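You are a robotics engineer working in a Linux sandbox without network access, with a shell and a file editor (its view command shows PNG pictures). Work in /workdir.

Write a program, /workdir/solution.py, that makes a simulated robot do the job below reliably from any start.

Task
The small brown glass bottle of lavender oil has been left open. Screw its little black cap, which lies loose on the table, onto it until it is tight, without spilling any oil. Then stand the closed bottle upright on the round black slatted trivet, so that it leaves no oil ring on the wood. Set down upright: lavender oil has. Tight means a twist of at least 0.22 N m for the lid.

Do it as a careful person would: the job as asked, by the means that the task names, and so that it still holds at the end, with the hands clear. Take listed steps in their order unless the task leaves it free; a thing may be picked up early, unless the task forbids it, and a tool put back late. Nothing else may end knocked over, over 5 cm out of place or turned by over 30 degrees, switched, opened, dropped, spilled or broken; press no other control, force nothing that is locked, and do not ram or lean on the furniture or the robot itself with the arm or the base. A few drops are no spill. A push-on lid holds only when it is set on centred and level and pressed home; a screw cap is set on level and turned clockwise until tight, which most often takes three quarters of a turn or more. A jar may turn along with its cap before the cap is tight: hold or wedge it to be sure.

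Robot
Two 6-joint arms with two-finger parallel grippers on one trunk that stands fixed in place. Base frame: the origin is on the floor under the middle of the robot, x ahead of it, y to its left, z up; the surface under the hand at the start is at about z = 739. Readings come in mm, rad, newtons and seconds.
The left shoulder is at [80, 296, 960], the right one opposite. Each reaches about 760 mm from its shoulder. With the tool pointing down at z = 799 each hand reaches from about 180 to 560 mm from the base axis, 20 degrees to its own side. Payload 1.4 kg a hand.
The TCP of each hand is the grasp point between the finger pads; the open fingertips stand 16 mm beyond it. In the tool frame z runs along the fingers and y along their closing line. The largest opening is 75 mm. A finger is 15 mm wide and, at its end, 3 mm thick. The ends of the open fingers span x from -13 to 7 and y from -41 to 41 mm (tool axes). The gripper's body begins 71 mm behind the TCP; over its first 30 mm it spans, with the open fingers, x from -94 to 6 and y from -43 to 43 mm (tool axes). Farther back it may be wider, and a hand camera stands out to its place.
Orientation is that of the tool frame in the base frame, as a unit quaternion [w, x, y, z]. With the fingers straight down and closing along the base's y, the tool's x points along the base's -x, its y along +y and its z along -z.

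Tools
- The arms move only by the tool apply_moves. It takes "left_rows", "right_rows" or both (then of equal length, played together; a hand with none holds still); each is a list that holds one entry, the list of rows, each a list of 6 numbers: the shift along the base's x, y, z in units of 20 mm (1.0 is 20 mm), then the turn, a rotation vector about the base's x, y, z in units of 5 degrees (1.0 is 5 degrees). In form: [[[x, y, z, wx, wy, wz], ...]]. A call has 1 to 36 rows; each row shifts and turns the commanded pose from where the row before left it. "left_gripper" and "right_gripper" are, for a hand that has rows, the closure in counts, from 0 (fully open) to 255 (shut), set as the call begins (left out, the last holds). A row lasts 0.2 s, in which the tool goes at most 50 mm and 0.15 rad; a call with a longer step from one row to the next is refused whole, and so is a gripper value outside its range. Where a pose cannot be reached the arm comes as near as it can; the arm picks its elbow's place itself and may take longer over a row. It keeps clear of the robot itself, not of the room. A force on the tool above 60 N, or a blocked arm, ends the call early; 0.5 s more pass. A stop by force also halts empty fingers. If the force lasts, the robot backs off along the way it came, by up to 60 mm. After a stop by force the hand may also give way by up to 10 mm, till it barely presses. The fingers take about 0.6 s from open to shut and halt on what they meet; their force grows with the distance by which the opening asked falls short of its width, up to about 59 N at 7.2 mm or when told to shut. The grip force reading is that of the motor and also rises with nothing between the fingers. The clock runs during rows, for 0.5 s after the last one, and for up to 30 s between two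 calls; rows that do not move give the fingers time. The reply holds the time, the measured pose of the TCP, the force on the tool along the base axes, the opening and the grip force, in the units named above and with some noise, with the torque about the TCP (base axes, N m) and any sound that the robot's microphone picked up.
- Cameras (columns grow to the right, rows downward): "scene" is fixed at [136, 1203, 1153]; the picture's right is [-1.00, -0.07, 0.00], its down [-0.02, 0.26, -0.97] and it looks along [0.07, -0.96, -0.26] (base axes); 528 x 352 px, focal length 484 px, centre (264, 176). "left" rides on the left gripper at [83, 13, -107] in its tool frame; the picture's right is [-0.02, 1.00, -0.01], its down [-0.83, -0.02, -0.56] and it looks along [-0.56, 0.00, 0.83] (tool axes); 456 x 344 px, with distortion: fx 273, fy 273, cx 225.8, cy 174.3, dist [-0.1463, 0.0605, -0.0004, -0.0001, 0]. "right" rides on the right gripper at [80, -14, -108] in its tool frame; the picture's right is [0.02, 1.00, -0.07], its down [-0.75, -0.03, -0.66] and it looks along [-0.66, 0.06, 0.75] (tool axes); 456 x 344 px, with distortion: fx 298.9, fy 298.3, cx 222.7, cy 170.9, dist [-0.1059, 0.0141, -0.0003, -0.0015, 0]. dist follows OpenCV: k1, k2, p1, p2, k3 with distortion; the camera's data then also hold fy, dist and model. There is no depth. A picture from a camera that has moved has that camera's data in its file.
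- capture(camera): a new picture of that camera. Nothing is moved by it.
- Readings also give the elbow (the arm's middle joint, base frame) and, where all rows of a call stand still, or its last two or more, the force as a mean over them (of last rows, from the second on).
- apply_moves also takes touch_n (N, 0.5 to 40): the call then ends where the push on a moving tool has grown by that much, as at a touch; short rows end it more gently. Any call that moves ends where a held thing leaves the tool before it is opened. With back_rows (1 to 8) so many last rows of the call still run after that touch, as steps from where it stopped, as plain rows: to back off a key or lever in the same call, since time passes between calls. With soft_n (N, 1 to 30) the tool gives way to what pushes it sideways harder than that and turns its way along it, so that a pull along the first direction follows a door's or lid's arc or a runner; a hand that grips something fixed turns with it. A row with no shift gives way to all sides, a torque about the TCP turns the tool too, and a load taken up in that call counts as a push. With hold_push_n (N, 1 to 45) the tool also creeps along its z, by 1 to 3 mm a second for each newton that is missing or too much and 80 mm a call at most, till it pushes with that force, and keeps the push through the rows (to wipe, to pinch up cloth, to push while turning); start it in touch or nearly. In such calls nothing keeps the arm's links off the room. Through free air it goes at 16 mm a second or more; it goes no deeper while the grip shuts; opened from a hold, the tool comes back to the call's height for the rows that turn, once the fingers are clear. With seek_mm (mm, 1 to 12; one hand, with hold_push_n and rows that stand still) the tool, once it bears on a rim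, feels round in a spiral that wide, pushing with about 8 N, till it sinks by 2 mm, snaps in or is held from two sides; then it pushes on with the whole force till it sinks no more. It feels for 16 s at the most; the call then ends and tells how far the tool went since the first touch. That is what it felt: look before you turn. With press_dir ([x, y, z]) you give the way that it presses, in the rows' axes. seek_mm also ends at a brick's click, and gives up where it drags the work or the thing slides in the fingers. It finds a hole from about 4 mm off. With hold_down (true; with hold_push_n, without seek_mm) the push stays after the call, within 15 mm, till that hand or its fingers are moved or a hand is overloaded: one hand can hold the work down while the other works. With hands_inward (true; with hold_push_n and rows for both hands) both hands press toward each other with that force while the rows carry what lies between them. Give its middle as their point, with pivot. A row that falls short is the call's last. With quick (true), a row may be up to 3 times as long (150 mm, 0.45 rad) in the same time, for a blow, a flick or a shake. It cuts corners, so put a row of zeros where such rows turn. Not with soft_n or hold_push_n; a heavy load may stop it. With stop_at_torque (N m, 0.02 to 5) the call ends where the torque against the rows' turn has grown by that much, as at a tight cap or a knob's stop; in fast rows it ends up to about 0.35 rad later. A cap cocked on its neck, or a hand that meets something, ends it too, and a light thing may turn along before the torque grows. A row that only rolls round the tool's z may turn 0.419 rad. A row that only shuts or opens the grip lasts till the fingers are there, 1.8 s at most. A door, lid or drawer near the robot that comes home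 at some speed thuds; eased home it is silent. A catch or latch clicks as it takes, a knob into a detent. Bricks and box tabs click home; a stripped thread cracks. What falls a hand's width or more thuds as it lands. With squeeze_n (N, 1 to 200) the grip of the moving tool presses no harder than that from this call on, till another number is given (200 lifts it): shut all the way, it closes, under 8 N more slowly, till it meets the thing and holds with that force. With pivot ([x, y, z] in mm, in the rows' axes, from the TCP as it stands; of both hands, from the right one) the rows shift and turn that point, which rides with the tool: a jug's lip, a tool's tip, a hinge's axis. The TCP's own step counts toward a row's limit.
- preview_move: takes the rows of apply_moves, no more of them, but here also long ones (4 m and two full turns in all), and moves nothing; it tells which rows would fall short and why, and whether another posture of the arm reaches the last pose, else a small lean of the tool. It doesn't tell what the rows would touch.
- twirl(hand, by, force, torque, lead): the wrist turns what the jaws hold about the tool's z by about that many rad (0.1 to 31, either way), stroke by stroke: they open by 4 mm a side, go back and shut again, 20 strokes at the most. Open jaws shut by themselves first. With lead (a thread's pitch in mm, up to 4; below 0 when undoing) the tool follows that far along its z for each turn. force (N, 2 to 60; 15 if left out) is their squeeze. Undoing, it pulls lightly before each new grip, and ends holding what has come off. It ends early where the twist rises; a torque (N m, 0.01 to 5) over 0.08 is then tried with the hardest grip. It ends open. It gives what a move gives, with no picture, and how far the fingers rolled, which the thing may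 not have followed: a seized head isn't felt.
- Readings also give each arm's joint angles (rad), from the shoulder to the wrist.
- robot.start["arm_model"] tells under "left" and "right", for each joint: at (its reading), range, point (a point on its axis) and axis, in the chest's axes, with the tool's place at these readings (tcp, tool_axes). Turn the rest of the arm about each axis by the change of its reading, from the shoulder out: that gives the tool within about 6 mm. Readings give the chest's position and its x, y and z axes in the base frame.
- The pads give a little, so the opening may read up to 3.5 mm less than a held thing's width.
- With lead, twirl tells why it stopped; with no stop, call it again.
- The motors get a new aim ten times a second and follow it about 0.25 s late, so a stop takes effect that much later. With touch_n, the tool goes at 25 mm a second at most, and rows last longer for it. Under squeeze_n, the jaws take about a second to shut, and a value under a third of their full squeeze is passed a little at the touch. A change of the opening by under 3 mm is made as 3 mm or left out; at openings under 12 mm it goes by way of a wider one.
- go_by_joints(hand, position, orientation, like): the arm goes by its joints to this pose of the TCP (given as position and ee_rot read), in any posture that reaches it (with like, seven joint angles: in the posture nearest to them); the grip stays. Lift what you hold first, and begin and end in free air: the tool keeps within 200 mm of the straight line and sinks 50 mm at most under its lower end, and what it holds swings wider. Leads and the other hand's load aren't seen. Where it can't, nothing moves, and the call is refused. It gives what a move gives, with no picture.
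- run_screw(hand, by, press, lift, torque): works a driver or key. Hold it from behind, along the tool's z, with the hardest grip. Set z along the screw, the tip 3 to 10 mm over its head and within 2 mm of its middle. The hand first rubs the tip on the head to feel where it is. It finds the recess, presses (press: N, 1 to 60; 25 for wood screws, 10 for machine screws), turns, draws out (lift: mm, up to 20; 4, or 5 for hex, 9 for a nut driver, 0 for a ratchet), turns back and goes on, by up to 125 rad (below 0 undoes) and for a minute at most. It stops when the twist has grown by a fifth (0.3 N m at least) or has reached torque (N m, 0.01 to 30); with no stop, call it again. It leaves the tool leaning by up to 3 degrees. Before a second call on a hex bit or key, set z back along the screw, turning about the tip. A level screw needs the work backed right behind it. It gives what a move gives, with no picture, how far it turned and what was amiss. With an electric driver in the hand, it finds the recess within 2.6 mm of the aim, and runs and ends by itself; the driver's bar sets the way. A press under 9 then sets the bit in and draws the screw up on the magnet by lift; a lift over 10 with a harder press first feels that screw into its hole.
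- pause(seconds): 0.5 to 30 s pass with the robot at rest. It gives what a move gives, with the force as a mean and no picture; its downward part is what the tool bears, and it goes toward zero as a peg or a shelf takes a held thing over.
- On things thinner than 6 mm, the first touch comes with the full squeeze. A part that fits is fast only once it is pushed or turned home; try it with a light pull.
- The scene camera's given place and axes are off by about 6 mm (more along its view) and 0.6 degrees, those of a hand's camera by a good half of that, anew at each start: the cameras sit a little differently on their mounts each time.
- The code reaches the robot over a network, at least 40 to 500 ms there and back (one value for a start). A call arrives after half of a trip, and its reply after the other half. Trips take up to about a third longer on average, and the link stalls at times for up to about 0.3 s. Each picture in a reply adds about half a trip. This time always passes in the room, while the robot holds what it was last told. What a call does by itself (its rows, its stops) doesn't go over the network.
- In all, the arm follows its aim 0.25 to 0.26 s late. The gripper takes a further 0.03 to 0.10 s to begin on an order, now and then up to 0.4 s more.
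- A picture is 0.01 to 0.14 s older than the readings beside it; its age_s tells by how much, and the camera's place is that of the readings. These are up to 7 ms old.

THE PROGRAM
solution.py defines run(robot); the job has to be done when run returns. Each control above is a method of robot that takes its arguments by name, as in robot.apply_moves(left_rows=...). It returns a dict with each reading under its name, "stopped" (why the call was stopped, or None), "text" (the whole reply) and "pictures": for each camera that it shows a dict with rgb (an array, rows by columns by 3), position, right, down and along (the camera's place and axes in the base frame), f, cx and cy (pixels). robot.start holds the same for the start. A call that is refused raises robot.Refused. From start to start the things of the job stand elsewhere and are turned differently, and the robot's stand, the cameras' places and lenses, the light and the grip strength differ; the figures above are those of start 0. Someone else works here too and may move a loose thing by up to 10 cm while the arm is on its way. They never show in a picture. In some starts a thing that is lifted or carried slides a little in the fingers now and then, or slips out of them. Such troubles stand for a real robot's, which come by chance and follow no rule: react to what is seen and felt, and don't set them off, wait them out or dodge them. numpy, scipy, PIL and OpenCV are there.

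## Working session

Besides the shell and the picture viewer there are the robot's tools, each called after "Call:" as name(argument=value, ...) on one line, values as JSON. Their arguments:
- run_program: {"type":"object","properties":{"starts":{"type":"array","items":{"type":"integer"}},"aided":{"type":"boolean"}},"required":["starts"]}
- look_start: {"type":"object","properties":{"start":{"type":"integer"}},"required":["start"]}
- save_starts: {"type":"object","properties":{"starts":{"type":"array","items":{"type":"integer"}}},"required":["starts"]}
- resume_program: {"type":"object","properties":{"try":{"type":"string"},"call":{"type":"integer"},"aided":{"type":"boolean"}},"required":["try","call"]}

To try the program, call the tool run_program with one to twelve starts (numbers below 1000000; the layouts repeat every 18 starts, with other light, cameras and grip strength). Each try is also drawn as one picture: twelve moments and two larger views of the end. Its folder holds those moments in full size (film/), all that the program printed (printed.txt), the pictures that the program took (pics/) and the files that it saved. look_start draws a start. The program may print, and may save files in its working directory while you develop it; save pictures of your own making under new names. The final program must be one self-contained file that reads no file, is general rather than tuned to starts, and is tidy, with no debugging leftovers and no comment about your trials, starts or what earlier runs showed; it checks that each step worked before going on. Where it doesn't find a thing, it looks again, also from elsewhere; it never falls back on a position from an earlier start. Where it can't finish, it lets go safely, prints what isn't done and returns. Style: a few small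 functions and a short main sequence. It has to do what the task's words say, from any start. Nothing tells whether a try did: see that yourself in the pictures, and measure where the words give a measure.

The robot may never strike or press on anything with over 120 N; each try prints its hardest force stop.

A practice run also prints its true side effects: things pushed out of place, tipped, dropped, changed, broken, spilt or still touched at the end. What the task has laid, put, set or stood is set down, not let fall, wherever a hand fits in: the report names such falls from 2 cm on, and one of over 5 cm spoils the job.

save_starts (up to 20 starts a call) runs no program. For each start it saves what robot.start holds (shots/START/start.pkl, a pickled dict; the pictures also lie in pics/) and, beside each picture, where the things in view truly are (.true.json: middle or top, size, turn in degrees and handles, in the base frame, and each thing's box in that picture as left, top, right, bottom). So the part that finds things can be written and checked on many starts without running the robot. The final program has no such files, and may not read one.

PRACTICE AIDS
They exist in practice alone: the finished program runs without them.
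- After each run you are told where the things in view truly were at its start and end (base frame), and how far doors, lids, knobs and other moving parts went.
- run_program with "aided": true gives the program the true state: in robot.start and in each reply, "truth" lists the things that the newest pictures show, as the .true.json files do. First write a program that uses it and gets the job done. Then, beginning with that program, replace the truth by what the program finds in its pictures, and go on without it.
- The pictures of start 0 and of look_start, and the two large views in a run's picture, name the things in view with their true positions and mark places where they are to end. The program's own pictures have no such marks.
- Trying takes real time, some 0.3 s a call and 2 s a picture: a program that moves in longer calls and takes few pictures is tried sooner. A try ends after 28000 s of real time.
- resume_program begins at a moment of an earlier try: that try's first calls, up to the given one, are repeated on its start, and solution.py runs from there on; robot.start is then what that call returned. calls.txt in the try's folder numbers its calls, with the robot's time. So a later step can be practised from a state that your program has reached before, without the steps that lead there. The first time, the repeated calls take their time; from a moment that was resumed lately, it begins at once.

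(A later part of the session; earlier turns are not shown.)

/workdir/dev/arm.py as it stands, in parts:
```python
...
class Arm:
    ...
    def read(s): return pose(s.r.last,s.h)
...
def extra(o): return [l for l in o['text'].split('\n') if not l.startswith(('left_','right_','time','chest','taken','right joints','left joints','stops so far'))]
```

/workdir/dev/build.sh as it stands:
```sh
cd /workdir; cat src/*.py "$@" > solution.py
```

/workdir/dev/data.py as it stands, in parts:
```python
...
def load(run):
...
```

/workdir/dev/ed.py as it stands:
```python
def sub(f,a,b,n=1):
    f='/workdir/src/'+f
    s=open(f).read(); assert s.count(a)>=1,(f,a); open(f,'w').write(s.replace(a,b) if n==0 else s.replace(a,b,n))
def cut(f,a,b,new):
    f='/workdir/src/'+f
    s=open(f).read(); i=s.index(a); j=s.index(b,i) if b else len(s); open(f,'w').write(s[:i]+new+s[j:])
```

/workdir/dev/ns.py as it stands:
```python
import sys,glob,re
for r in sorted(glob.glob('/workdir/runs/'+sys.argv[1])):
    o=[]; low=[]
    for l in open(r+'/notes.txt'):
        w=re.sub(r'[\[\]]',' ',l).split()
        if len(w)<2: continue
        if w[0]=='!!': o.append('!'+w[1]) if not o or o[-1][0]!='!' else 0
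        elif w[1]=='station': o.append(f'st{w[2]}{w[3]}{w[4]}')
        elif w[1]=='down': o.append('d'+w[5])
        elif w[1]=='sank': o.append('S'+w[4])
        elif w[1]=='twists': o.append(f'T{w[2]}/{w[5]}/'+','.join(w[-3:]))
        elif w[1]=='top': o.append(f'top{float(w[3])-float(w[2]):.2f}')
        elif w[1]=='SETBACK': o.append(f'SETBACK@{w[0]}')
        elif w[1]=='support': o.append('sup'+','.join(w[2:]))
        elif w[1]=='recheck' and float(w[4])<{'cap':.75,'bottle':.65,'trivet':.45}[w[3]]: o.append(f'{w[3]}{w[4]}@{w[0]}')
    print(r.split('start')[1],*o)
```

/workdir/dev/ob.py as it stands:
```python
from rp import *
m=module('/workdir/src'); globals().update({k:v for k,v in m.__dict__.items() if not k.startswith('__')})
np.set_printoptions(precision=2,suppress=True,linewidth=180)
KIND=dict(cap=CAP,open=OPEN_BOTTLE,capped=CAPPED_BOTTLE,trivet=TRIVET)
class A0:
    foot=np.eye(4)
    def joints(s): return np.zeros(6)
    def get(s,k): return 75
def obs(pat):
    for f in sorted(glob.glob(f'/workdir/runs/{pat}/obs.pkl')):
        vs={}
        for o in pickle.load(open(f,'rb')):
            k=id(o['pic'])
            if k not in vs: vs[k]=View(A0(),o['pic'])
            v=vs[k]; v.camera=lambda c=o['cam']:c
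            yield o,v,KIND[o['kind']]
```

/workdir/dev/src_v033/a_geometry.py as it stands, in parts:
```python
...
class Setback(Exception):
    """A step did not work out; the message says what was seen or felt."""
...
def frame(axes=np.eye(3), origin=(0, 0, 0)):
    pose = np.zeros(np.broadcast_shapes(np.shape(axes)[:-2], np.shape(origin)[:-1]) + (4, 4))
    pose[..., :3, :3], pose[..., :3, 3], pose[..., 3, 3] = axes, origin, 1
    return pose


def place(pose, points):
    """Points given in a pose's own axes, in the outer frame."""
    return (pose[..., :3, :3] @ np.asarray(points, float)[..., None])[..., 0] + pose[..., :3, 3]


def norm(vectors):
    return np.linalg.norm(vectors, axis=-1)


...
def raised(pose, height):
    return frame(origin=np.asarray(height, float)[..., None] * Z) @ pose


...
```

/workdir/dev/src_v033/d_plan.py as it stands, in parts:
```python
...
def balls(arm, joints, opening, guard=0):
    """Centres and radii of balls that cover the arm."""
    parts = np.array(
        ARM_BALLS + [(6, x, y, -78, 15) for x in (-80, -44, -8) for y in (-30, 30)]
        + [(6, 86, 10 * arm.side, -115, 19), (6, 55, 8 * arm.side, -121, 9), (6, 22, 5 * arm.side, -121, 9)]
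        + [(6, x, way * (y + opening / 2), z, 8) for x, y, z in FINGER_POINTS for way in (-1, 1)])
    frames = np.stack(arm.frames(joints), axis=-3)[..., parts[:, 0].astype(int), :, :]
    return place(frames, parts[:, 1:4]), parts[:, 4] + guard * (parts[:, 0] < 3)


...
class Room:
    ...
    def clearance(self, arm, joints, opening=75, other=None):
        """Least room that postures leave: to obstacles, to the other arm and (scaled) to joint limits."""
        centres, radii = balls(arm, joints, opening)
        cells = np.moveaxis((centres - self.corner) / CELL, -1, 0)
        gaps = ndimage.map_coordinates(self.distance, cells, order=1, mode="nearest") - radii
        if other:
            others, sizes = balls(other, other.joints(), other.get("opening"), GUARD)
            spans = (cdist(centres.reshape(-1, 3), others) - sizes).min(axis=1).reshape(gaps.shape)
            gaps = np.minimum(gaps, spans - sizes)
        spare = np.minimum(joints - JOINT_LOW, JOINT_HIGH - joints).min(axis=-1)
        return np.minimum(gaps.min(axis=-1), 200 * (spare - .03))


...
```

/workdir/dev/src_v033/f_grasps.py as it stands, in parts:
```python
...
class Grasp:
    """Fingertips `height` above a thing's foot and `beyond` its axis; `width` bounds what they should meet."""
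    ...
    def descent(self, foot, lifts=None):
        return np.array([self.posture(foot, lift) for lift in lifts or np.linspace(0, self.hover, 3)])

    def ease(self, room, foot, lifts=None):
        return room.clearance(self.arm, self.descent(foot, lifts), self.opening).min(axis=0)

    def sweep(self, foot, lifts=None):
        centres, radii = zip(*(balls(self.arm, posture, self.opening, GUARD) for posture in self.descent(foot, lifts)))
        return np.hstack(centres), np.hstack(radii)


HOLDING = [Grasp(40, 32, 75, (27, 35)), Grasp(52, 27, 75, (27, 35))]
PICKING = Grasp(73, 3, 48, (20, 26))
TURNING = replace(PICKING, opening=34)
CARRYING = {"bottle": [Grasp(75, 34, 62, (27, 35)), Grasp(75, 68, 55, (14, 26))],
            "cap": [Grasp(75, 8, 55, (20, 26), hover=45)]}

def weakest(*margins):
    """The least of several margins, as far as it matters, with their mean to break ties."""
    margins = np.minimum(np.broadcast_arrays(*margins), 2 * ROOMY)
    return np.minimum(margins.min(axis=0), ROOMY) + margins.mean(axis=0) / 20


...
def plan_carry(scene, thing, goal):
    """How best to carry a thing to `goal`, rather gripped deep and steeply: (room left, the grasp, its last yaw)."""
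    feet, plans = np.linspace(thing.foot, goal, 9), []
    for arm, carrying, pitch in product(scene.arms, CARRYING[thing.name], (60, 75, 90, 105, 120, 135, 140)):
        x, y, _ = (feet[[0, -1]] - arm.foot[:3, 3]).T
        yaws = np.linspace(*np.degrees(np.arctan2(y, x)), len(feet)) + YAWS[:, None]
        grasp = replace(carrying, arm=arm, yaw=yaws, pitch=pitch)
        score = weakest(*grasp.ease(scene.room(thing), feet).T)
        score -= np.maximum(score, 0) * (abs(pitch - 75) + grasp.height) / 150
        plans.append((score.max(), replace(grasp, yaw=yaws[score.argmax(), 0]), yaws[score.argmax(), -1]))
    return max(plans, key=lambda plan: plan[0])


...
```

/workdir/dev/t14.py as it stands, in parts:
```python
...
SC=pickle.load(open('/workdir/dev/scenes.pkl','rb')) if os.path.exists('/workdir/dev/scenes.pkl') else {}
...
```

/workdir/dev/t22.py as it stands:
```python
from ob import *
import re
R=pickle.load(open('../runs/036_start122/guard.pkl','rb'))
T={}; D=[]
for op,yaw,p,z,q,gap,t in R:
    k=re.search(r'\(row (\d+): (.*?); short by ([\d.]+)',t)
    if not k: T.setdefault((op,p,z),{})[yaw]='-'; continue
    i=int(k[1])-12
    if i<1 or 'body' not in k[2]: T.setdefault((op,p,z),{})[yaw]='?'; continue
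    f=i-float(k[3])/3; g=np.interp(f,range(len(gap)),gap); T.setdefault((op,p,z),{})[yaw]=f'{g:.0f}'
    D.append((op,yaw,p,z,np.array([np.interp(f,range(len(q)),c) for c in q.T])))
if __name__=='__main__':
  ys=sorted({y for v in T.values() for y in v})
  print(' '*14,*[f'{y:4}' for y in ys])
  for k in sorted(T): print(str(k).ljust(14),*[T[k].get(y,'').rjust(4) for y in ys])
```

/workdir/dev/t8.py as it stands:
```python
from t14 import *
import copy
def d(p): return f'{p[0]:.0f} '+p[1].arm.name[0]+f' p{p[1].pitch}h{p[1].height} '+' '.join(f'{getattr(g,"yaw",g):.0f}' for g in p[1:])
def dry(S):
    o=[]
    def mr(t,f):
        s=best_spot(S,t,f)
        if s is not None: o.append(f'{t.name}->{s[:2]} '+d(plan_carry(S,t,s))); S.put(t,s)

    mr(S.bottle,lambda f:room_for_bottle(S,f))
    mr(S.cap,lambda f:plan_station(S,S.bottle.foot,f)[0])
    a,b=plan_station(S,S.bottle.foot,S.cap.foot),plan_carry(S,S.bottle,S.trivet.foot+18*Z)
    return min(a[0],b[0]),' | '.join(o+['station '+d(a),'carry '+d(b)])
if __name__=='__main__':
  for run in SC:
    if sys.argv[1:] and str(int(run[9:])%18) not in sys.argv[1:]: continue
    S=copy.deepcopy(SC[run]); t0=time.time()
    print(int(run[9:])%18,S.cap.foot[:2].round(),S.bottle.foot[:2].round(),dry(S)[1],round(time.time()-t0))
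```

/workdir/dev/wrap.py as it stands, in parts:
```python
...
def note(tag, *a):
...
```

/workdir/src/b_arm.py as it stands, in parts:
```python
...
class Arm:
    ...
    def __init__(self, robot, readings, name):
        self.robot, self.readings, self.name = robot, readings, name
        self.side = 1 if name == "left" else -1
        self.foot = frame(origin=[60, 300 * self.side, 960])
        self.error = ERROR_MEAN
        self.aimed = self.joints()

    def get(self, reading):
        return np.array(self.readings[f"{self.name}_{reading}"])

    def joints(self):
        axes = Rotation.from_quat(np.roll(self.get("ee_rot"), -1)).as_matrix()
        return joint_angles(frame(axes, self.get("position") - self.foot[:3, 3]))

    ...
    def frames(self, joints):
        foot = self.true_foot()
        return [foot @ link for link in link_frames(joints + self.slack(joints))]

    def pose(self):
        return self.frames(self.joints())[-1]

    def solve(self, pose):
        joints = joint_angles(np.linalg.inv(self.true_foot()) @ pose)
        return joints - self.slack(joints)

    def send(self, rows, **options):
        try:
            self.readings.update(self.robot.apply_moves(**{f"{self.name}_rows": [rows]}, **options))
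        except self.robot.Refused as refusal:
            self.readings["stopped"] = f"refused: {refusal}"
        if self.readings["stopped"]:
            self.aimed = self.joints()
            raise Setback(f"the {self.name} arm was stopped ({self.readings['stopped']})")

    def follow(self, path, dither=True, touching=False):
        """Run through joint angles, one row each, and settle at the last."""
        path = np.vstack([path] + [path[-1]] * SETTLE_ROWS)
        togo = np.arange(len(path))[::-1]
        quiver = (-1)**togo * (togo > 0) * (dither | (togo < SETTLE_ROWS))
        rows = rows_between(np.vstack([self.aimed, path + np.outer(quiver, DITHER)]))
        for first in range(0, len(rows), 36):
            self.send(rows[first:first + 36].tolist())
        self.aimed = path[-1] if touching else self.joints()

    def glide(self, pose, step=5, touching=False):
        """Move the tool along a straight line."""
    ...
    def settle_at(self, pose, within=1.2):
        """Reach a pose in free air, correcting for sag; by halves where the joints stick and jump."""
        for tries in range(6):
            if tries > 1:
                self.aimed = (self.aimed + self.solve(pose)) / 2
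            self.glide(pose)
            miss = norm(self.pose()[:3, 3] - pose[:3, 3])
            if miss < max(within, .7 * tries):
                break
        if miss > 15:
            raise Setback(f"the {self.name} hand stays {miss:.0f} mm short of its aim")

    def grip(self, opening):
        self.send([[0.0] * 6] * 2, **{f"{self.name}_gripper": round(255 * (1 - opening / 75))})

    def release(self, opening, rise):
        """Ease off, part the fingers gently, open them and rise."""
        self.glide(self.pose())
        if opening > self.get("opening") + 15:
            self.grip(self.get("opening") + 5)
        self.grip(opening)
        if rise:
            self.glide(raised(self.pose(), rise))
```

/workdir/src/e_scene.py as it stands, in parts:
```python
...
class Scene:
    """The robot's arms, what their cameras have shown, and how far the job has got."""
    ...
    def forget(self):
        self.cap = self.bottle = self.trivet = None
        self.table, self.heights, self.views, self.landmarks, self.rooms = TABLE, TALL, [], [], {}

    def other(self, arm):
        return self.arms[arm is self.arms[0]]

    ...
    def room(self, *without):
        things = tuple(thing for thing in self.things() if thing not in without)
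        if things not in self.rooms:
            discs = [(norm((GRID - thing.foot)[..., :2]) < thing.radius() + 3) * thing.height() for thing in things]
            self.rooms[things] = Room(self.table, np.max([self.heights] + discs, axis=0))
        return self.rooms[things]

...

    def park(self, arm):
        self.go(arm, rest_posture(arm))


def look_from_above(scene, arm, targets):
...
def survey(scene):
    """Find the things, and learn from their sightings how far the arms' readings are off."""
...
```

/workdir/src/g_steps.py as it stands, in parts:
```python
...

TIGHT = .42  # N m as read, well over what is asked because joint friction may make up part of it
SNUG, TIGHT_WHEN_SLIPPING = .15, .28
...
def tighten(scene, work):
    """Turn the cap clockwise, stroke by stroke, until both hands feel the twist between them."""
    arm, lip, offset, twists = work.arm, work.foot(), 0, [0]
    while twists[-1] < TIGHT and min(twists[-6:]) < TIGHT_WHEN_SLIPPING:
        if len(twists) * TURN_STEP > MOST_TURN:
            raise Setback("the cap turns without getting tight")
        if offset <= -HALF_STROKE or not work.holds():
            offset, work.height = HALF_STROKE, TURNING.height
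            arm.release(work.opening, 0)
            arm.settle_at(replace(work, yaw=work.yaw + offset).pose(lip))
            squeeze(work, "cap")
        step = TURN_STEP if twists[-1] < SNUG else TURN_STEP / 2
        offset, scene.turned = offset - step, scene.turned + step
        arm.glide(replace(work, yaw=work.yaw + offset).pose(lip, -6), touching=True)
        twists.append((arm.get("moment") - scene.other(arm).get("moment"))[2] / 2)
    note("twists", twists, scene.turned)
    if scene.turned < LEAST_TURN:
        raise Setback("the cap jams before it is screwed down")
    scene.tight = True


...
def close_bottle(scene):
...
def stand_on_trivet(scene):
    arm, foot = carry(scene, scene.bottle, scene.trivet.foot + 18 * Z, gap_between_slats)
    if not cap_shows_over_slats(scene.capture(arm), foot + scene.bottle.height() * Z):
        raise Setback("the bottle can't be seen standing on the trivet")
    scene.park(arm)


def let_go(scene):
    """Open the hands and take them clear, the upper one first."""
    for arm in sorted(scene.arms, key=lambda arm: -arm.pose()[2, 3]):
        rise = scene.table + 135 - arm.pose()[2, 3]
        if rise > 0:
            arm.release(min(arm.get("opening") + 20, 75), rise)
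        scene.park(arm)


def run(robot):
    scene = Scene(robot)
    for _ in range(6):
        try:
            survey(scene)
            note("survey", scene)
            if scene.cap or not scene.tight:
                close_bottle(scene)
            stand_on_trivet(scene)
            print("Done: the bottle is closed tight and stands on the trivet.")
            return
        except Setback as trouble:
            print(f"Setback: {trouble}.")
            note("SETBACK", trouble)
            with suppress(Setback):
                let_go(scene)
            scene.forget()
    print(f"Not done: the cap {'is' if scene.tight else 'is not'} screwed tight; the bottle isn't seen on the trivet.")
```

```bash
cd /workdir/dev; cat > t23.py <<'E'
from t22 import *
def gapof(c,r,top=865):
    d=np.stack([c[...,0]-165,c[...,2]-top],-1)
    return (norm(np.maximum(d,0))+np.minimum(d.max(-1),0)-r)
class N(Arm):
    def __init__(s,name): s.name=name; s.side=1 if name=='left' else -1; s.foot=frame(origin=[60,300*s.side,960]); s.error=np.zeros(20)
A=N('right')
def mk(extra):
    def b(arm,q,op):
        c,r=balls(arm,q,op); e=np.array(extra(op),float).reshape(-1,4)
        return np.vstack([c,place(arm.frames(q)[-1],e[:,:3])]),np.append(r,e[:,3])
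    return b
if __name__=='__main__':
  for name,b in dict(now=mk(lambda op:[]),corner=mk(lambda op:[(x,w*(op/2+6),-66,17) for x in (-88,-62) for w in (-1,1)])).items():
    T={}
    for op,yaw,p,z,q in D: T.setdefault((op,p,z),{})[yaw]=f'{gapof(*b(A,q,op),860).min():.0f}'
    ys=sorted({y for v in T.values() for y in v}); print(name.ljust(14),*[f'{y:4}' for y in ys])
    for k in sorted(T): print(str(k).ljust(14),*[T[k].get(y,'').rjust(4) for y in ys])
E
python t23.py
```

```text
now             120  140  160  180  200  220  240  260  280  300  320  340
(48, 52, 742)    -9                           -14   -1  -15   -4   -3   -2
(48, 52, 790)    -4   -6   -8   -9   -8                  -2    0   -5   -4
(48, 73, 742)    -2                       -4   -1   -1   -1   -2   -3   -1
(48, 73, 790)    -1   -7   -8   -9   -8   -1   -1   -1    0    6    5    1
(48, 105, 742)        -2   -0   -1    0   -1   -2    0    7    7    5    1
(48, 105, 790)                                 -0    0    8    1    3    0
(70, 52, 742)    -8                                 -0   -8   -4   -3   -2
(70, 52, 790)    -4   -7  -12   -9  -12                   7    7   -4   -4
(70, 73, 742)     3                       -2   -2    0   -0   -9   -7   -1
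(70, 73, 790)    -2   -1   -6   -9   -6   -1   -2    0    8    9    8    5
(70, 105, 742)        -2   -0   -1    0   -1   -2    7    7    7    5    1
(70, 105, 790)                                  5    7    3    3    2    0
corner          120  140  160  180  200  220  240  260  280  300  320  340
(48, 52, 742)    -9                           -14   -1  -17   -4   -3   -2
(48, 52, 790)    -4   -6   -8   -9   -8                  -4   -1   -5   -4
(48, 73, 742)    -2                       -4   -1   -1   -4   -6   -9   -6
(48, 73, 790)    -1   -7   -8   -9   -8   -1   -1   -1   -3    2   -1   -4
(48, 105, 742)        -2   -0   -1    0   -1   -2    0    3    2    1   -3
(48, 105, 790)                                 -0    0    6    1    3    0
(70, 52, 742)    -8                                 -0  -15   -5   -3   -2
(70, 52, 790)    -4   -7  -12   -9  -12                  -0   -2   -9   -4
(70, 73, 742)     3                       -2   -2    0   -7  -16  -16  -10
(70, 73, 790)    -2   -1   -6   -9   -6   -1   -2    0    1    2   -1   -4
(70, 105, 742)        -2   -0   -1    0   -1   -2    7    1    2    1   -3
(70, 105, 790)                                  5    7    0    3    2    0
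```

```bash
cd /workdir/dev; cat > t24.py <<'E'
from t23 import *
base=np.array([gapof(*balls(A,q,op),860).min() for op,yaw,p,z,q in D]); F=np.array([A.frames(d[-1])[-1] for d in D])
res=[]
for x,y,z,r in product(range(-94,-70,3),range(26,46,3),range(-84,-60,3),(12,15,18,21)):
    g=np.minimum(base,np.minimum(*[gapof(place(F,[x,w*y,z]),r,860) for w in (-1,1)]))
    res.append((3*(np.maximum(g,0)**2).sum()+(np.minimum(g,0)**2-np.minimum(base,0)**2).sum(),x,y,z,r,np.sort(g)[::-1][:8].round()))
res.sort(key=lambda r:r[0]); print(*res[:4],sep='\n')
b=mk(lambda op:[(res[0][1],w*res[0][2],res[0][3],res[0][4]) for w in (-1,1)])
for f in sorted(glob.glob('../runs/03[135]*/log.pkl')+glob.glob('../runs/028*/log.pkl')):
    L=pickle.load(open(f,'rb')); m=[]
    for i,(n,k,o) in enumerate(L):
        if n=='apply_moves':
            a=N('left' if 'left_rows' in k else 'right'); a.readings=o
            c,r=b(a,a.joints(),a.get('opening')); g=gapof(c,r,860); m.append((round(g.min()),i,int(g.argmin())))
    print(f.split('/')[2][9:],min(m),end='; ')
E
python t24.py
```

```text
(np.float64(2028.501718903346), -85, 29, -63, 18, array([9., 8., 8., 7., 7., 7., 7., 7.]))
(np.float64(2033.950596409631), -88, 32, -63, 15, array([9., 8., 8., 7., 7., 7., 7., 7.]))
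(np.float64(2058.2900253715097), -88, 29, -63, 18, array([9., 8., 7., 7., 7., 7., 7., 7.]))
(np.float64(2067.2604013402247), -85, 26, -63, 21, array([9., 8., 8., 7., 7., 7., 7., 7.]))
126 (26, 107, 22); 131 (40, 256, 36); 132 (17, 103, 21); 134 (30, 97, 21); 138 (14, 168, 33); 139 (31, 262, 21); 140 (64, 107, 33); 141 (25, 151, 18); 142 (47, 109, 33); 179 (97, 172, 0); 136 (8, 254, 31); 138 (13, 108, 33); 143 (96, 162, 0); 145 (6, 108, 21); 146 (13, 85, 33); 147 (35, 117, 18); 148 (20, 111, 21); 151 (53, 115, 33); 1998 (15, 68, 35); 1999 (6, 111, 21); 2000 (18, 75, 21); 2001 (33, 121, 18); 2002 (18, 126, 21); 2003 (28, 251, 34); 2004 (17, 124, 21); 2005 (51, 254, 36); 2015 (92, 103, 0); 116 (23, 117, 21); 122 (1, 206, 36); 123 (9, 415, 17); 
```

```bash
cd /workdir/dev; python - <<'E'
from ed import *
# hand model, barred postures
sub('d_plan.py','''for y in (-30, 30)]
''','''for y in (-30, 30)]
        + [(6, -86, y, -68, 18) for y in (-33, 33)]
''')
sub('b_arm.py','''        self.aimed = self.joints()

    def get''','''        self.aimed, self.barred = self.joints(), []

    def get''')
cut('b_arm.py','    def send(','    def follow(','''    def send(self, rows, **options):
        try:
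            self.readings.update(self.robot.apply_moves(**{f"{self.name}_rows": [rows]}, **options))
        except self.robot.Refused as refusal:
            self.readings["stopped"] = f"refused: {refusal}"
        if self.readings["stopped"]:
            self.aimed = self.joints()
            raise Setback(f"the {self.name} arm was stopped ({self.readings['stopped']})")

''')
sub('b_arm.py','''        if miss > 15:
''','''        if miss > 15 or miss > 3 and "would meet" in self.readings["text"]:
            self.barred.append(self.solve(pose))
''')
sub('d_plan.py','''        return np.minimum(gaps.min(axis=-1), 200 * (spare - .03))''','''        for posture in arm.barred:
            spare = np.minimum(spare, norm(joints - posture) - .3)
        return np.minimum(gaps.min(axis=-1), 200 * (spare - .03))''')
cut('b_arm.py','    def release(',None,'''    def gripping(self):
        return self.get("finger_force") > 10

    def release(self, opening, rise=0):
        """Ease off, part the fingers gently, open them and rise."""
        with suppress(Setback):
            self.glide(self.pose())
        if opening > self.get("opening") + 15:
            self.grip(self.get("opening") + 5)
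        self.grip(opening)
        if rise:
            self.glide(raised(self.pose(), rise))
''')
sub('g_steps.py','arm.release(work.opening, 0)','arm.release(work.opening)')
sub('e_scene.py','''    def park(self, arm):
''','''    def park(self, arm):
        if arm.gripping():
            raise Setback(f"the {arm.name} hand hasn't let go")
''')
cut('g_steps.py','def let_go(',None,'''def let_go(scene):
    """Open the hands and take them clear, the upper one first; one that is stuck doesn't hold up the other."""
    for arm in sorted(scene.arms, key=lambda arm: -arm.pose()[2, 3]):
        with suppress(Setback):
            if arm.gripping():
                arm.release(min(arm.get("opening") + 20, 75))
            arm.glide(raised(arm.pose(), max(scene.table + 135 - arm.pose()[2, 3], 0)))
        with suppress(Setback):
            scene.park(arm)


def run(robot):
    scene = Scene(robot)
    for _ in range(ATTEMPTS):
        try:
            survey(scene)
            note("survey", scene)
            if scene.cap or not scene.tight:
                close_bottle(scene)
            stand_on_trivet(scene)
            print("Done: the bottle is closed tight and stands on the trivet.")
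            return
        except Setback as trouble:
            print(f"Setback: {trouble}.")
            note("SETBACK", trouble)
            let_go(scene)
            scene.forget()
    print(f"Not done: the cap {'is' if scene.tight else 'is not'} screwed tight; the bottle isn't seen on the trivet.")
''')
sub('g_steps.py','TIGHT = .42','ATTEMPTS = 9\nTIGHT = .42')
cut('f_grasps.py','CARRYING =','\n\n\ndef weakest','''CARRYING = {"bottle": [Grasp(75, 16, 62, (27, 35)), Grasp(75, 30, 62, (27, 35)), Grasp(75, 68, 55, (14, 26))],
            "cap": [Grasp(75, 8, 55, (20, 26), hover=45)]}''')
sub('f_grasps.py','''        score -= np.maximum(score, 0) * (abs(pitch - 75) + grasp.height) / 150
''','''        score = np.minimum(score, score * (1 - abs(pitch - 75) / 150) * (1 - grasp.height / 90))
''')
E
grep -n "hover\|, 25)" ../src/g_steps.py
```

```text
34:    approach(scene, grasp, thing, (grasp.hover, 25))
66:    grasp.arm.release(grasp.opening, grasp.hover)
73:    yaws = grasp.yaw + np.linspace(np.degrees(np.arctan2(x, -y)), 0, 25)
74:    feet = np.linspace(grasp.foot(), goal, 25) * [1, 1, 0] + thing.foot * Z
140:        arm.glide(pick.pose(scene.cap.foot, pick.hover))
147:            scene.go(arm, pick.posture(scene.cap.foot, pick.hover))
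203:    hold.arm.release(hold.opening, hold.hover)
```

```bash
cd /workdir/dev; python - <<'E'
from ed import *
sub('b_arm.py','''        if miss > 15 or miss > 3 and "would meet" in self.readings["text"]:
            self.barred.append(self.solve(pose))
''','''        if miss > 15:
''')
cut('b_arm.py','    def send(','    def follow(','''    def send(self, rows, **options):
        try:
            self.readings.update(self.robot.apply_moves(**{f"{self.name}_rows": [rows]}, **options))
            trouble = self.readings["stopped"]
            if "would meet" in self.readings["text"]:
                trouble = "it would meet the robot itself"
                self.barred.append(self.joints())
        except self.robot.Refused as refusal:
            trouble = f"refused: {refusal}"
        if trouble:
            self.aimed = self.joints()
            raise Setback(f"the {self.name} arm was stopped ({trouble})")

''')
sub('d_plan.py','''        for posture in arm.barred:
            spare = np.minimum(spare, norm(joints - posture) - .3)
''','')
cut('f_grasps.py','    def ease(','    def sweep(','''    def ease(self, room, foot, lifts=None):
        """The room left on the way down; there is none near a posture at which the arm was held back."""
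        postures = self.descent(foot, lifts)
        barred = [200 * (norm(postures - posture) - .3) for posture in self.arm.barred]
        return np.min([room.clearance(self.arm, postures, self.opening)] + barred, axis=(0, 1))

''')
cut('f_grasps.py','CARRYING =','\n\n\ndef weakest','''CARRYING = {"bottle": [Grasp(75, 16, 62, BODY, hover=100), Grasp(75, 30, 62, BODY), Grasp(75, 68, 55, NECK_OR_LID)],
            "cap": [Grasp(75, 8, 55, LID, hover=45)]}''')
sub('f_grasps.py','(27, 35)','BODY',0)
sub('f_grasps.py','(20, 26)','LID',0)
sub('f_grasps.py','HOLDING =','BODY, LID, NECK_OR_LID = (27, 35), (20, 26), (14, 26)\nHOLDING =')
sub('g_steps.py','(grasp.hover, 25))','(grasp.hover, max(grasp.hover - 55, 25)))')
s=open('t14.py').read().replace("if __name__","for S in SC.values():\n    for a in S.arms: a.barred=[]\nif __name__"); open('t14.py','w').write(s)
E
export OMP_NUM_THREADS=1 OPENBLAS_NUM_THREADS=1; python t8.py 0 1 2 3 4 5 6 7 8 9 > /tmp/d1.txt & python t8.py 10 11 12 13 14 15 16 17 > /tmp/d2.txt; wait; cat /tmp/d[12].txt
```

```text
1 [200. -81.] [ 450. -173.] bottle->[290. -30.] 9 l p135h30 130 125 | station 10 l p40h32 250 140 130 | carry 14 l p75h30 235 274 38
0 [ 222. -111.] [384.  47.] bottle->[260.  30.] 18 l p75h16 92 77 | station 13 l p40h32 250 220 140 | carry 14 l p75h30 87 144 32
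2 [ 216. -107.] [ 337. -105.] station 8 l p52h27 250 110 150 | carry 14 l p75h30 234 248 37
4 [ 217. -160.] [ 272. -173.] bottle->[ 290. -120.] 18 r p75h16 171 178 | station 13 l p40h32 240 120 120 | carry 14 r p75h30 108 133 24
5 [ 251. -118.] [ 302. -110.] bottle->[320. -60.] 18 r p75h16 208 213 | station 14 l p40h32 250 110 130 | carry 14 l p75h30 46 89 30
6 [ 211. -142.] [ 417. -176.] bottle->[ 290. -120.] 16 r p90h16 189 208 | station 9 l p52h27 230 120 130 | carry 14 r p75h30 108 132 19
8 [ 230. -135.] [ 271. -190.] bottle->[ 320. -120.] 16 r p90h16 138 145 | station 13 l p40h32 240 120 120 | carry 14 l p75h30 232 256 21
9 [216. -55.] [448. -82.] bottle->[350.   0.] 15 r p60h16 329 346 | station 13 l p40h32 260 130 140 | carry 14 l p75h30 54 104 21
3 [248. -65.] [390. -45.] bottle->[320. -30.] 18 l p75h16 224 218 | station 13 l p40h32 250 120 130 | carry 14 l p75h30 238 274 20
7 [ 264. -118.] [ 343. -201.] bottle->[350. -90.] 18 r p75h16 249 266 | station 7 l p52h27 240 100 140 | carry 14 r p75h30 286 304 20
12 [ 218. -101.] [ 462. -102.] bottle->[350. -90.] 18 r p75h16 326 336 | station 9 l p52h27 250 110 150 | carry 14 l p75h30 237 251 38
14 [271. -22.] [491. -92.] bottle->[260.  30.] 7 l p135h30 98 87 | station 13 l p40h32 260 120 140 | carry 14 l p75h30 247 287 28
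15 [ 231. -109.] [ 246. -172.] bottle->[320. -60.] 17 r p75h16 144 153 | station 13 l p40h32 250 110 130 | carry 14 l p75h30 236 270 25
17 [685.  24.] [589.  81.] bottle->[440. -30.] 5 l p120h16 167 149 | cap->[560. -60.] 10 l p140h8 156 144 | station 10 l p52h27 250 90 120 | carry 7 r p75h30 115 76 36
10 [235. -84.] [ 294. -141.] bottle->[320. -30.] 18 l p75h16 218 228 | station 13 l p40h32 250 110 130 | carry 10 l p90h30 168 177 25
11 [ 212. -124.] [ 269. -195.] bottle->[290. -90.] 18 r p75h16 207 222 | station 10 l p52h27 250 140 120 | carry 14 l p75h30 231 261 21
17 [687.  23.] [591.  80.] bottle->[440. -30.] 5 l p120h16 167 149 | cap->[560. -60.] 3 l p140h8 156 144 | station 10 l p52h27 250 90 120 | carry 7 r p75h30 115 75 27
17 [685.  22.] [589.  79.] bottle->[440. -30.] 6 l p120h16 167 149 | cap->[560. -60.] 4 l p140h8 156 144 | station 10 l p52h27 250 90 120 | carry 11 r p75h30 115 75 27
```

```bash
cd /workdir/dev; python - <<'E'
from ed import *
sub('f_grasps.py','''        score = np.minimum(score, score * (1 - abs(pitch - 75) / 150) * (1 - grasp.height / 90))
''','''        merit = (1 - abs(pitch - 75) / 80) * (1 - grasp.height / 90)
        score = np.minimum(score, merit * np.minimum(score, 10 + score / 10))
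''')
sub('f_grasps.py','''np.linspace(thing.foot, goal, 9), []
''','''np.linspace(thing.foot, goal, 9), []
    feet[1:, 2] = goal[2]
''')
E
export OMP_NUM_THREADS=1 OPENBLAS_NUM_THREADS=1; python t8.py 0 1 2 3 4 5 6 7 8 9 > /tmp/d1.txt & python t8.py 10 11 12 13 14 15 16 17 > /tmp/d2.txt; wait; cat /tmp/d[12].txt | sed -E 's/\[[^]]*\] \[[^]]*\]//'
```

```text
1  bottle->[290. -30.] 5 r p75h16 318 350 | station 10 l p40h32 250 140 130 | carry 10 l p75h16 235 274 27
0  bottle->[260.  30.] 10 l p75h16 92 77 | station 13 l p40h32 250 220 140 | carry 10 l p75h16 97 154 22
2  station 8 l p52h27 250 110 150 | carry 10 l p75h16 234 248 26
4  bottle->[ 290. -120.] 10 r p75h16 171 178 | station 13 l p40h32 240 120 120 | carry 10 l p75h16 229 248 18
5  bottle->[320. -60.] 10 r p75h16 208 213 | station 14 l p40h32 250 110 130 | carry 10 l p75h16 46 89 26
6  bottle->[ 290. -120.] 9 r p75h16 299 318 | station 9 l p52h27 230 120 130 | carry 10 l p75h16 229 241 20
8  bottle->[ 320. -120.] 10 r p75h16 288 295 | station 13 l p40h32 240 120 120 | carry 10 l p75h16 232 256 22
9  bottle->[350.   0.] 10 r p75h16 329 346 | station 13 l p40h32 260 130 140 | carry 10 l p75h16 54 104 22
3  bottle->[320. -30.] 10 l p75h16 224 218 | station 13 l p40h32 250 120 130 | carry 10 l p75h16 238 274 22
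7  bottle->[350. -90.] 10 r p75h16 249 266 | station 7 l p52h27 240 100 140 | carry 10 r p75h16 286 304 22
12  bottle->[350. -90.] 10 r p75h16 326 336 | station 9 l p52h27 250 110 150 | carry 10 l p75h16 237 251 27
14  bottle->[260.  30.] 5 r p105h16 206 239 | station 13 l p40h32 260 120 140 | carry 10 l p75h16 247 287 20
15  bottle->[320. -60.] 10 r p75h16 144 153 | station 13 l p40h32 250 110 130 | carry 10 l p75h16 236 270 19
17  bottle->[440. -30.] 3 l p120h16 167 149 | cap->[560. -60.] 2 l p140h8 156 144 | station 10 l p52h27 250 90 120 | carry 9 r p75h16 115 76 27
10  bottle->[320. -30.] 10 l p75h16 218 228 | station 13 l p40h32 250 110 130 | carry 8 l p90h16 168 177 21
11  bottle->[290. -90.] 10 r p75h16 207 222 | station 10 l p52h27 250 140 120 | carry 10 l p75h16 231 261 21
17  bottle->[440. -30.] 3 l p120h16 167 149 | cap->[560. -60.] 1 l p140h8 156 144 | station 10 l p52h27 250 90 120 | carry 9 r p75h16 115 75 29
17  bottle->[440. -30.] 4 l p120h16 167 149 | cap->[560. -60.] 1 l p140h8 156 144 | station 10 l p52h27 250 90 120 | carry 10 r p75h16 115 75 29
```

```bash
cd /workdir; bash dev/build.sh dev/wrap.py
```

```text
(no output)
```

Call:
run_program(starts=[123,122,145,2015,2005,138], aided=true)

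```text
start 123: the program ran to its end; ended at 720 s after 281 calls; force stops 0; side effects: none; picture: runs/037_start123/film.png
truly, at the start (base frame, mm): lavender oil bottle middle [246.0, -173.0, 782.0], turned -131.0 degrees; trivet top [296.0, 212.0, 761.0], turned -52.0 degrees; wooden spoon middle [549.0, -354.0, 904.0], turned -146.0 degrees; small cooking pot middle [506.0, -361.0, 853.0], turned 90.0 degrees; trivet middle [296.0, 212.0, 752.0], turned -52.0 degrees; lid middle [232.0, -111.0, 751.0], turned 103.0 degrees; double hot plate cord middle [539.0, -124.0, 751.0]; double hot plate plug middle [579.0, -6.0, 794.0], turned 0.0 degrees; double hot plate middle [526.0, -503.0, 775.0], turned 98.0 degrees
truly, at the end (base frame, mm): lavender oil bottle middle [289.0, 206.0, 801.0], turned -100.0 degrees; trivet top [296.0, 212.0, 761.0], turned -52.0 degrees; lid middle [289.0, 206.0, 836.0], turned -140.0 degrees; wooden spoon middle [549.0, -354.0, 904.0], turned -146.0 degrees; small cooking pot middle [506.0, -361.0, 853.0], turned 90.0 degrees; jar lid middle [524.0, 388.0, 863.0], turned 150.0 degrees; trivet middle [296.0, 212.0, 752.0], turned -52.0 degrees; jam jar middle [524.0, 388.0, 803.0], turned 150.0 degrees; double hot plate middle [526.0, -503.0, 775.0], turned 98.0 degrees; double hot plate cord middle [539.0, -124.0, 751.0]; wooden spoon middle [574.0, -618.0, 904.0], turned -151.0 degrees; wide cooking pot middle [546.0, -644.0, 853.0], turned 90.0 degrees; spray bottle middle [364.0, -680.0, 784.0], turned 20.0 degrees; double hot plate plug middle [579.0, -6.0, 794.0], turned 0.0 degrees
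Done: the bottle is closed tight and stands on the trivet.

start 122: the program ran to its end; ended at 747 s after 297 calls; force stops 0; side effects: none; picture: runs/037_start122/film.png
truly, at the start (base frame, mm): lavender oil bottle middle [489.0, -94.0, 784.0], turned -171.0 degrees; trivet top [432.0, 211.0, 763.0], turned -54.0 degrees; lid middle [271.0, -23.0, 753.0], turned 99.0 degrees; trivet middle [432.0, 211.0, 753.0], turned -54.0 degrees; wooden spoon middle [579.0, -277.0, 906.0], turned -146.0 degrees; small cooking pot middle [536.0, -283.0, 855.0], turned 90.0 degrees; double hot plate cord middle [572.0, -46.0, 753.0]; screw cap middle [257.0, -503.0, 1026.0], turned -22.0 degrees; double hot plate plug middle [613.0, 71.0, 796.0], turned 0.0 degrees; glass water bottle middle [257.0, -503.0, 888.0], turned -22.0 degrees; double hot plate middle [554.0, -425.0, 777.0], turned 97.0 degrees; jar lid middle [574.0, 457.0, 865.0], turned 87.0 degrees
truly, at the end (base frame, mm): lavender oil bottle middle [426.0, 202.0, 803.0], turned -120.0 degrees; trivet top [432.0, 211.0, 763.0], turned -54.0 degrees; screw cap middle [257.0, -503.0, 1026.0], turned -22.0 degrees; lid middle [426.0, 202.0, 838.0], turned -108.0 degrees; wooden spoon middle [579.0, -277.0, 906.0], turned -146.0 degrees; glass water bottle middle [257.0, -503.0, 888.0], turned -22.0 degrees; small cooking pot middle [536.0, -283.0, 855.0], turned 90.0 degrees; trivet middle [432.0, 211.0, 753.0], turned -54.0 degrees; jar lid middle [574.0, 457.0, 865.0], turned 87.0 degrees; double hot plate middle [554.0, -425.0, 777.0], turned 97.0 degrees; jam jar middle [574.0, 457.0, 805.0], turned 87.0 degrees; wooden spoon middle [600.0, -541.0, 906.0], turned -152.0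 degrees; spray bottle middle [391.0, -613.0, 786.0], turned 78.0 degrees; wide cooking pot middle [572.0, -567.0, 855.0], turned 90.0 degrees; glass jar middle [304.0, -673.0, 809.0], turned 10.0 degrees; double hot plate plug middle [613.0, 71.0, 796.0], turned 0.0 degrees
truly, parts that move: spray button slides from 0 (shut) to 5 (open) mm: -0 at the start, -0 to -0 on the way, -0 at the end; left heat knob turns from 0 (shut) to 130 (open) degrees: 0 at the start, 0 to 0 on the way, 0 at the end
Done: the bottle is closed tight and stands on the trivet.

start 145: the program ran to its end; ended at 718 s after 281 calls; force stops 0; side effects: none; picture: runs/037_start145/film.png
truly, at the start (base frame, mm): lavender oil bottle middle [447.0, -167.0, 774.0], turned -109.0 degrees; trivet top [305.0, 232.0, 753.0], turned 168.0 degrees; wooden spoon middle [502.0, -349.0, 897.0], turned -149.0 degrees; small cooking pot middle [459.0, -353.0, 846.0], turned 87.0 degrees; trivet middle [305.0, 232.0, 744.0], turned 168.0 degrees; lid middle [199.0, -78.0, 743.0], turned 130.0 degrees; double hot plate cord middle [507.0, -118.0, 744.0]; double hot plate plug middle [554.0, -3.0, 787.0], turned -3.0 degrees; jar lid middle [550.0, 366.0, 855.0], turned 87.0 degrees; double hot plate middle [469.0, -495.0, 767.0], turned 94.0 degrees; right heat knob middle [587.0, -408.0, 763.0], turned to 0.0 degrees (shut 0.0, open 130.0); screw cap middle [159.0, -570.0, 1017.0], turned 69.0 degrees; jam jar middle [550.0, 366.0, 796.0], turned 87.0 degrees; glass water bottle middle [159.0, -570.0, 879.0], turned 69.0 degrees
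truly, at the end (base frame, mm): lavender oil bottle middle [310.0, 236.0, 793.0], turned -41.0 degrees; trivet top [305.0, 232.0, 753.0], turned 168.0 degrees; wooden spoon middle [502.0, -349.0, 897.0], turned -149.0 degrees; lid middle [310.0, 236.0, 828.0], turned -113.0 degrees; small cooking pot middle [459.0, -353.0, 846.0], turned 87.0 degrees; trivet middle [305.0, 232.0, 744.0], turned 168.0 degrees; jar lid middle [550.0, 366.0, 855.0], turned 87.0 degrees; screw cap middle [159.0, -570.0, 1017.0], turned 69.0 degrees; jam jar middle [550.0, 366.0, 796.0], turned 87.0 degrees; double hot plate middle [469.0, -495.0, 767.0], turned 94.0 degrees; glass water bottle middle [159.0, -570.0, 879.0], turned 69.0 degrees; wooden spoon middle [510.0, -614.0, 897.0], turned -155.0 degrees; double hot plate cord middle [507.0, -118.0, 744.0]; wide cooking pot middle [480.0, -638.0, 846.0], turned 87.0 degrees; spray bottle middle [305.0, -658.0, 776.0], turned 57.0 degrees; double hot plate plug middle [554.0, -3.0, 787.0], turned -3.0 degrees
truly, parts that move: right heat knob turns from 0 (shut) to 130 (open) degrees: 0 at the start, 0 to 0 on the way, 0 at the end
Done: the bottle is closed tight and stands on the trivet.

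start 2015: the program ran to its end; ended at 905 s after 353 calls; force stops 0; side effects: none; picture: runs/037_start2015/film.png
truly, at the start (base frame, mm): lavender oil bottle middle [585.0, 78.0, 783.0], turned -174.0 degrees; trivet top [572.0, -341.0, 761.0], turned -37.0 degrees; wooden spoon middle [358.0, 530.0, 906.0], turned 27.0 degrees; double hot plate plug middle [330.0, -81.0, 795.0], turned 178.0 degrees; wide cooking pot middle [387.0, 555.0, 855.0], turned -92.0 degrees; left heat knob middle [271.0, 479.0, 772.0], turned to 0.0 degrees (shut 0.0, open 130.0); wooden spoon middle [373.0, 266.0, 905.0], turned 32.0 degrees; double hot plate middle [402.0, 413.0, 776.0], turned -84.0 degrees; right heat knob middle [287.0, 322.0, 772.0], turned to 0.0 degrees (shut 0.0, open 130.0); small cooking pot middle [416.0, 271.0, 855.0], turned -92.0 degrees; double hot plate cord middle [374.0, 35.0, 753.0]; spray bottle middle [573.0, 598.0, 785.0], turned 158.0 degrees; trivet middle [572.0, -341.0, 752.0], turned -37.0 degrees; jar lid middle [325.0, -537.0, 864.0], turned -102.0 degrees; table spoon middle [492.0, 706.0, 750.0], turned -4.0 degrees; screw cap middle [692.0, 494.0, 1026.0], turned 179.0 degrees
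truly, at the end (base frame, mm): lavender oil bottle middle [562.0, -358.0, 801.0], turned 141.0 degrees; trivet top [572.0, -341.0, 761.0], turned -37.0 degrees; wooden spoon middle [373.0, 266.0, 905.0], turned 32.0 degrees; small cooking pot middle [416.0, 271.0, 855.0], turned -92.0 degrees; wooden spoon middle [358.0, 530.0, 906.0], turned 27.0 degrees; jar lid middle [325.0, -537.0, 864.0], turned -102.0 degrees; double hot plate middle [402.0, 413.0, 776.0], turned -84.0 degrees; lid middle [562.0, -358.0, 835.0], turned 32.0 degrees; wide cooking pot middle [387.0, 555.0, 855.0], turned -92.0 degrees; jam jar middle [325.0, -537.0, 804.0], turned -102.0 degrees; double hot plate plug middle [330.0, -81.0, 795.0], turned 178.0 degrees; trivet middle [572.0, -341.0, 752.0], turned -37.0 degrees; double hot plate cord middle [374.0, 35.0, 753.0]; screw cap middle [692.0, 494.0, 1026.0], turned 179.0 degrees; glass water bottle middle [692.0, 494.0, 888.0], turned 179.0 degrees; spray bottle middle [573.0, 598.0, 785.0], turned 158.0 degrees
truly, parts that move: left heat knob turns from 0 (shut) to 130 (open) degrees: 0 at the start, 0 to 0 on the way, 0 at the end; right heat knob turns from 0 (shut) to 130 (open) degrees: 0 at the start, 0 to 0 on the way, 0 at the end
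Done: the bottle is closed tight and stands on the trivet.

start 2005: the program ran to its end; ended at 710 s after 268 calls; force stops 0; side effects: none; picture: runs/037_start2005/film.png
truly, at the start (base frame, mm): lavender oil bottle middle [344.0, -199.0, 783.0], turned 133.0 degrees; trivet top [312.0, 45.0, 762.0], turned -82.0 degrees; trivet middle [312.0, 45.0, 752.0], turned -82.0 degrees; lid middle [264.0, -117.0, 752.0], turned 49.0 degrees; screw cap middle [246.0, -578.0, 1025.0], turned 66.0 degrees; wooden spoon middle [579.0, -352.0, 905.0], turned -146.0 degrees; small cooking pot middle [535.0, -358.0, 854.0], turned 90.0 degrees; glass water bottle middle [246.0, -578.0, 887.0], turned 66.0 degrees; double hot plate plug middle [614.0, -5.0, 795.0], turned 0.0 degrees; double hot plate cord middle [572.0, -122.0, 752.0]; plant oils leaflet middle [-13.0, -436.0, 743.0], its own corners [[68.0, -551.0, 743.0], [111.0, -371.0, 743.0], [-93.0, -322.0, 743.0], [-136.0, -502.0, 743.0]], 100% lying open; double hot plate middle [553.0, -500.0, 776.0], turned 97.0 degrees
truly, at the end (base frame, mm): lavender oil bottle middle [328.0, 46.0, 802.0], turned 170.0 degrees; trivet top [312.0, 45.0, 762.0], turned -82.0 degrees; wooden spoon middle [579.0, -352.0, 905.0], turned -146.0 degrees; small cooking pot middle [535.0, -358.0, 854.0], turned 90.0 degrees; screw cap middle [246.0, -578.0, 1025.0], turned 66.0 degrees; glass water bottle middle [246.0, -578.0, 887.0], turned 66.0 degrees; lid middle [328.0, 46.0, 836.0], turned -155.0 degrees; jam jar middle [582.0, 381.0, 804.0], turned 135.0 degrees; double hot plate middle [553.0, -500.0, 776.0], turned 97.0 degrees; trivet middle [312.0, 45.0, 752.0], turned -82.0 degrees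; double hot plate cord middle [572.0, -122.0, 752.0]; wooden spoon middle [599.0, -617.0, 905.0], turned -152.0 degrees; wide cooking pot middle [571.0, -642.0, 854.0], turned 90.0 degrees; plant oils leaflet middle [-13.0, -436.0, 743.0], its own corners [[68.0, -551.0, 743.0], [111.0, -371.0, 743.0], [-93.0, -322.0, 743.0], [-136.0, -502.0, 743.0]], 100% lying open
truly, parts that move: spray button slides from 0 (shut) to 5 (open) mm: -0 at the start, -0 to -0 on the way, -0 at the end
Done: the bottle is closed tight and stands on the trivet.

start 138: the program ran to its end; ended at 774 s after 277 calls; force stops 0; side effects: none; picture: runs/037_start138/film.png
truly, at the start (base frame, mm): lavender oil bottle middle [461.0, -97.0, 777.0], turned 154.0 degrees; trivet top [272.0, 132.0, 755.0], turned -4.0 degrees; wooden spoon middle [537.0, -327.0, 899.0], turned -146.0 degrees; small cooking pot middle [494.0, -334.0, 849.0], turned 90.0 degrees; trivet middle [272.0, 132.0, 746.0], turned -4.0 degrees; lid middle [217.0, -98.0, 746.0], turned 73.0 degrees; double hot plate cord middle [529.0, -97.0, 747.0]; double hot plate plug middle [570.0, 20.0, 789.0], turned 0.0 degrees; double hot plate middle [512.0, -476.0, 770.0], turned 97.0 degrees; wooden spoon middle [558.0, -592.0, 900.0], turned -152.0 degrees
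truly, at the end (base frame, mm): lavender oil bottle middle [270.0, 128.0, 795.0], turned -167.0 degrees; trivet top [270.0, 136.0, 755.0], turned -4.0 degrees; wooden spoon middle [537.0, -327.0, 899.0], turned -146.0 degrees; small cooking pot middle [494.0, -334.0, 849.0], turned 90.0 degrees; lid middle [270.0, 128.0, 829.0], turned -143.0 degrees; trivet middle [270.0, 136.0, 746.0], turned -4.0 degrees; double hot plate middle [512.0, -476.0, 770.0], turned 97.0 degrees; wooden spoon middle [558.0, -592.0, 900.0], turned -152.0 degrees; double hot plate cord middle [529.0, -97.0, 747.0]; wide cooking pot middle [530.0, -617.0, 849.0], turned 90.0 degrees; spray bottle middle [353.0, -667.0, 779.0], turned 41.0 degrees; glass jar middle [269.0, -696.0, 803.0], turned 48.0 degrees; double hot plate plug middle [570.0, 20.0, 789.0], turned 0.0 degrees
truly, parts that move: right heat knob turns from 0 (shut) to 130 (open) degrees: 0 at the start, 0 to 0 on the way, 0 at the end
Done: the bottle is closed tight and stands on the trivet.
```

```bash
cd /workdir; python dev/ns.py '037*' | sed -E 's/sup[^ ]* //g'; grep -h trivet runs/037*/notes.txt | grep recheck
```

```text
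122 d0.9 st13lp40 d0. S-11.5 T272.5/0.04/4,34,57 trivet0.33@277 d0.9 top1.62
123 d0.4 st13lp40 d-0.2 S-11.5 T275/0.03/-2,-2,50 d1. top1.51
138 d2.3 st8lp52 d-0.1 S-11.5 T275/0.05/10,8,56 d20.1 !273 top1.16
145 d1.3 st10lp40 d0.1 S-11.6 T275.0/0.18/22,32,53 d5.1 top1.40
2005 d0.1 st8lp52 d-0.5 S-11.6 T267.5/0.06/3,19,44 d15.2 top1.16
2015 d-0.3 d4.1 st10lp40 d-2.1 S-11.4 T275/0.06/8,14,66 d2.1 top1.39
277 recheck l trivet 0.33 s0.97 [-10.9   0.1   0. ]
264 recheck l trivet 0.67 s1.01 [ 0.4 -0.4  0. ]
255 recheck r trivet 0.75 s1.00 [-1.4  4.1  0. ]
265 recheck l trivet 0.81 s0.98 [1.4 0.3 0. ]
250 recheck r trivet 0.64 s1.04 [-0.5 -0.6  0. ]
331 recheck r trivet 0.69 s1.04 [1.8 1.4 0. ]
```

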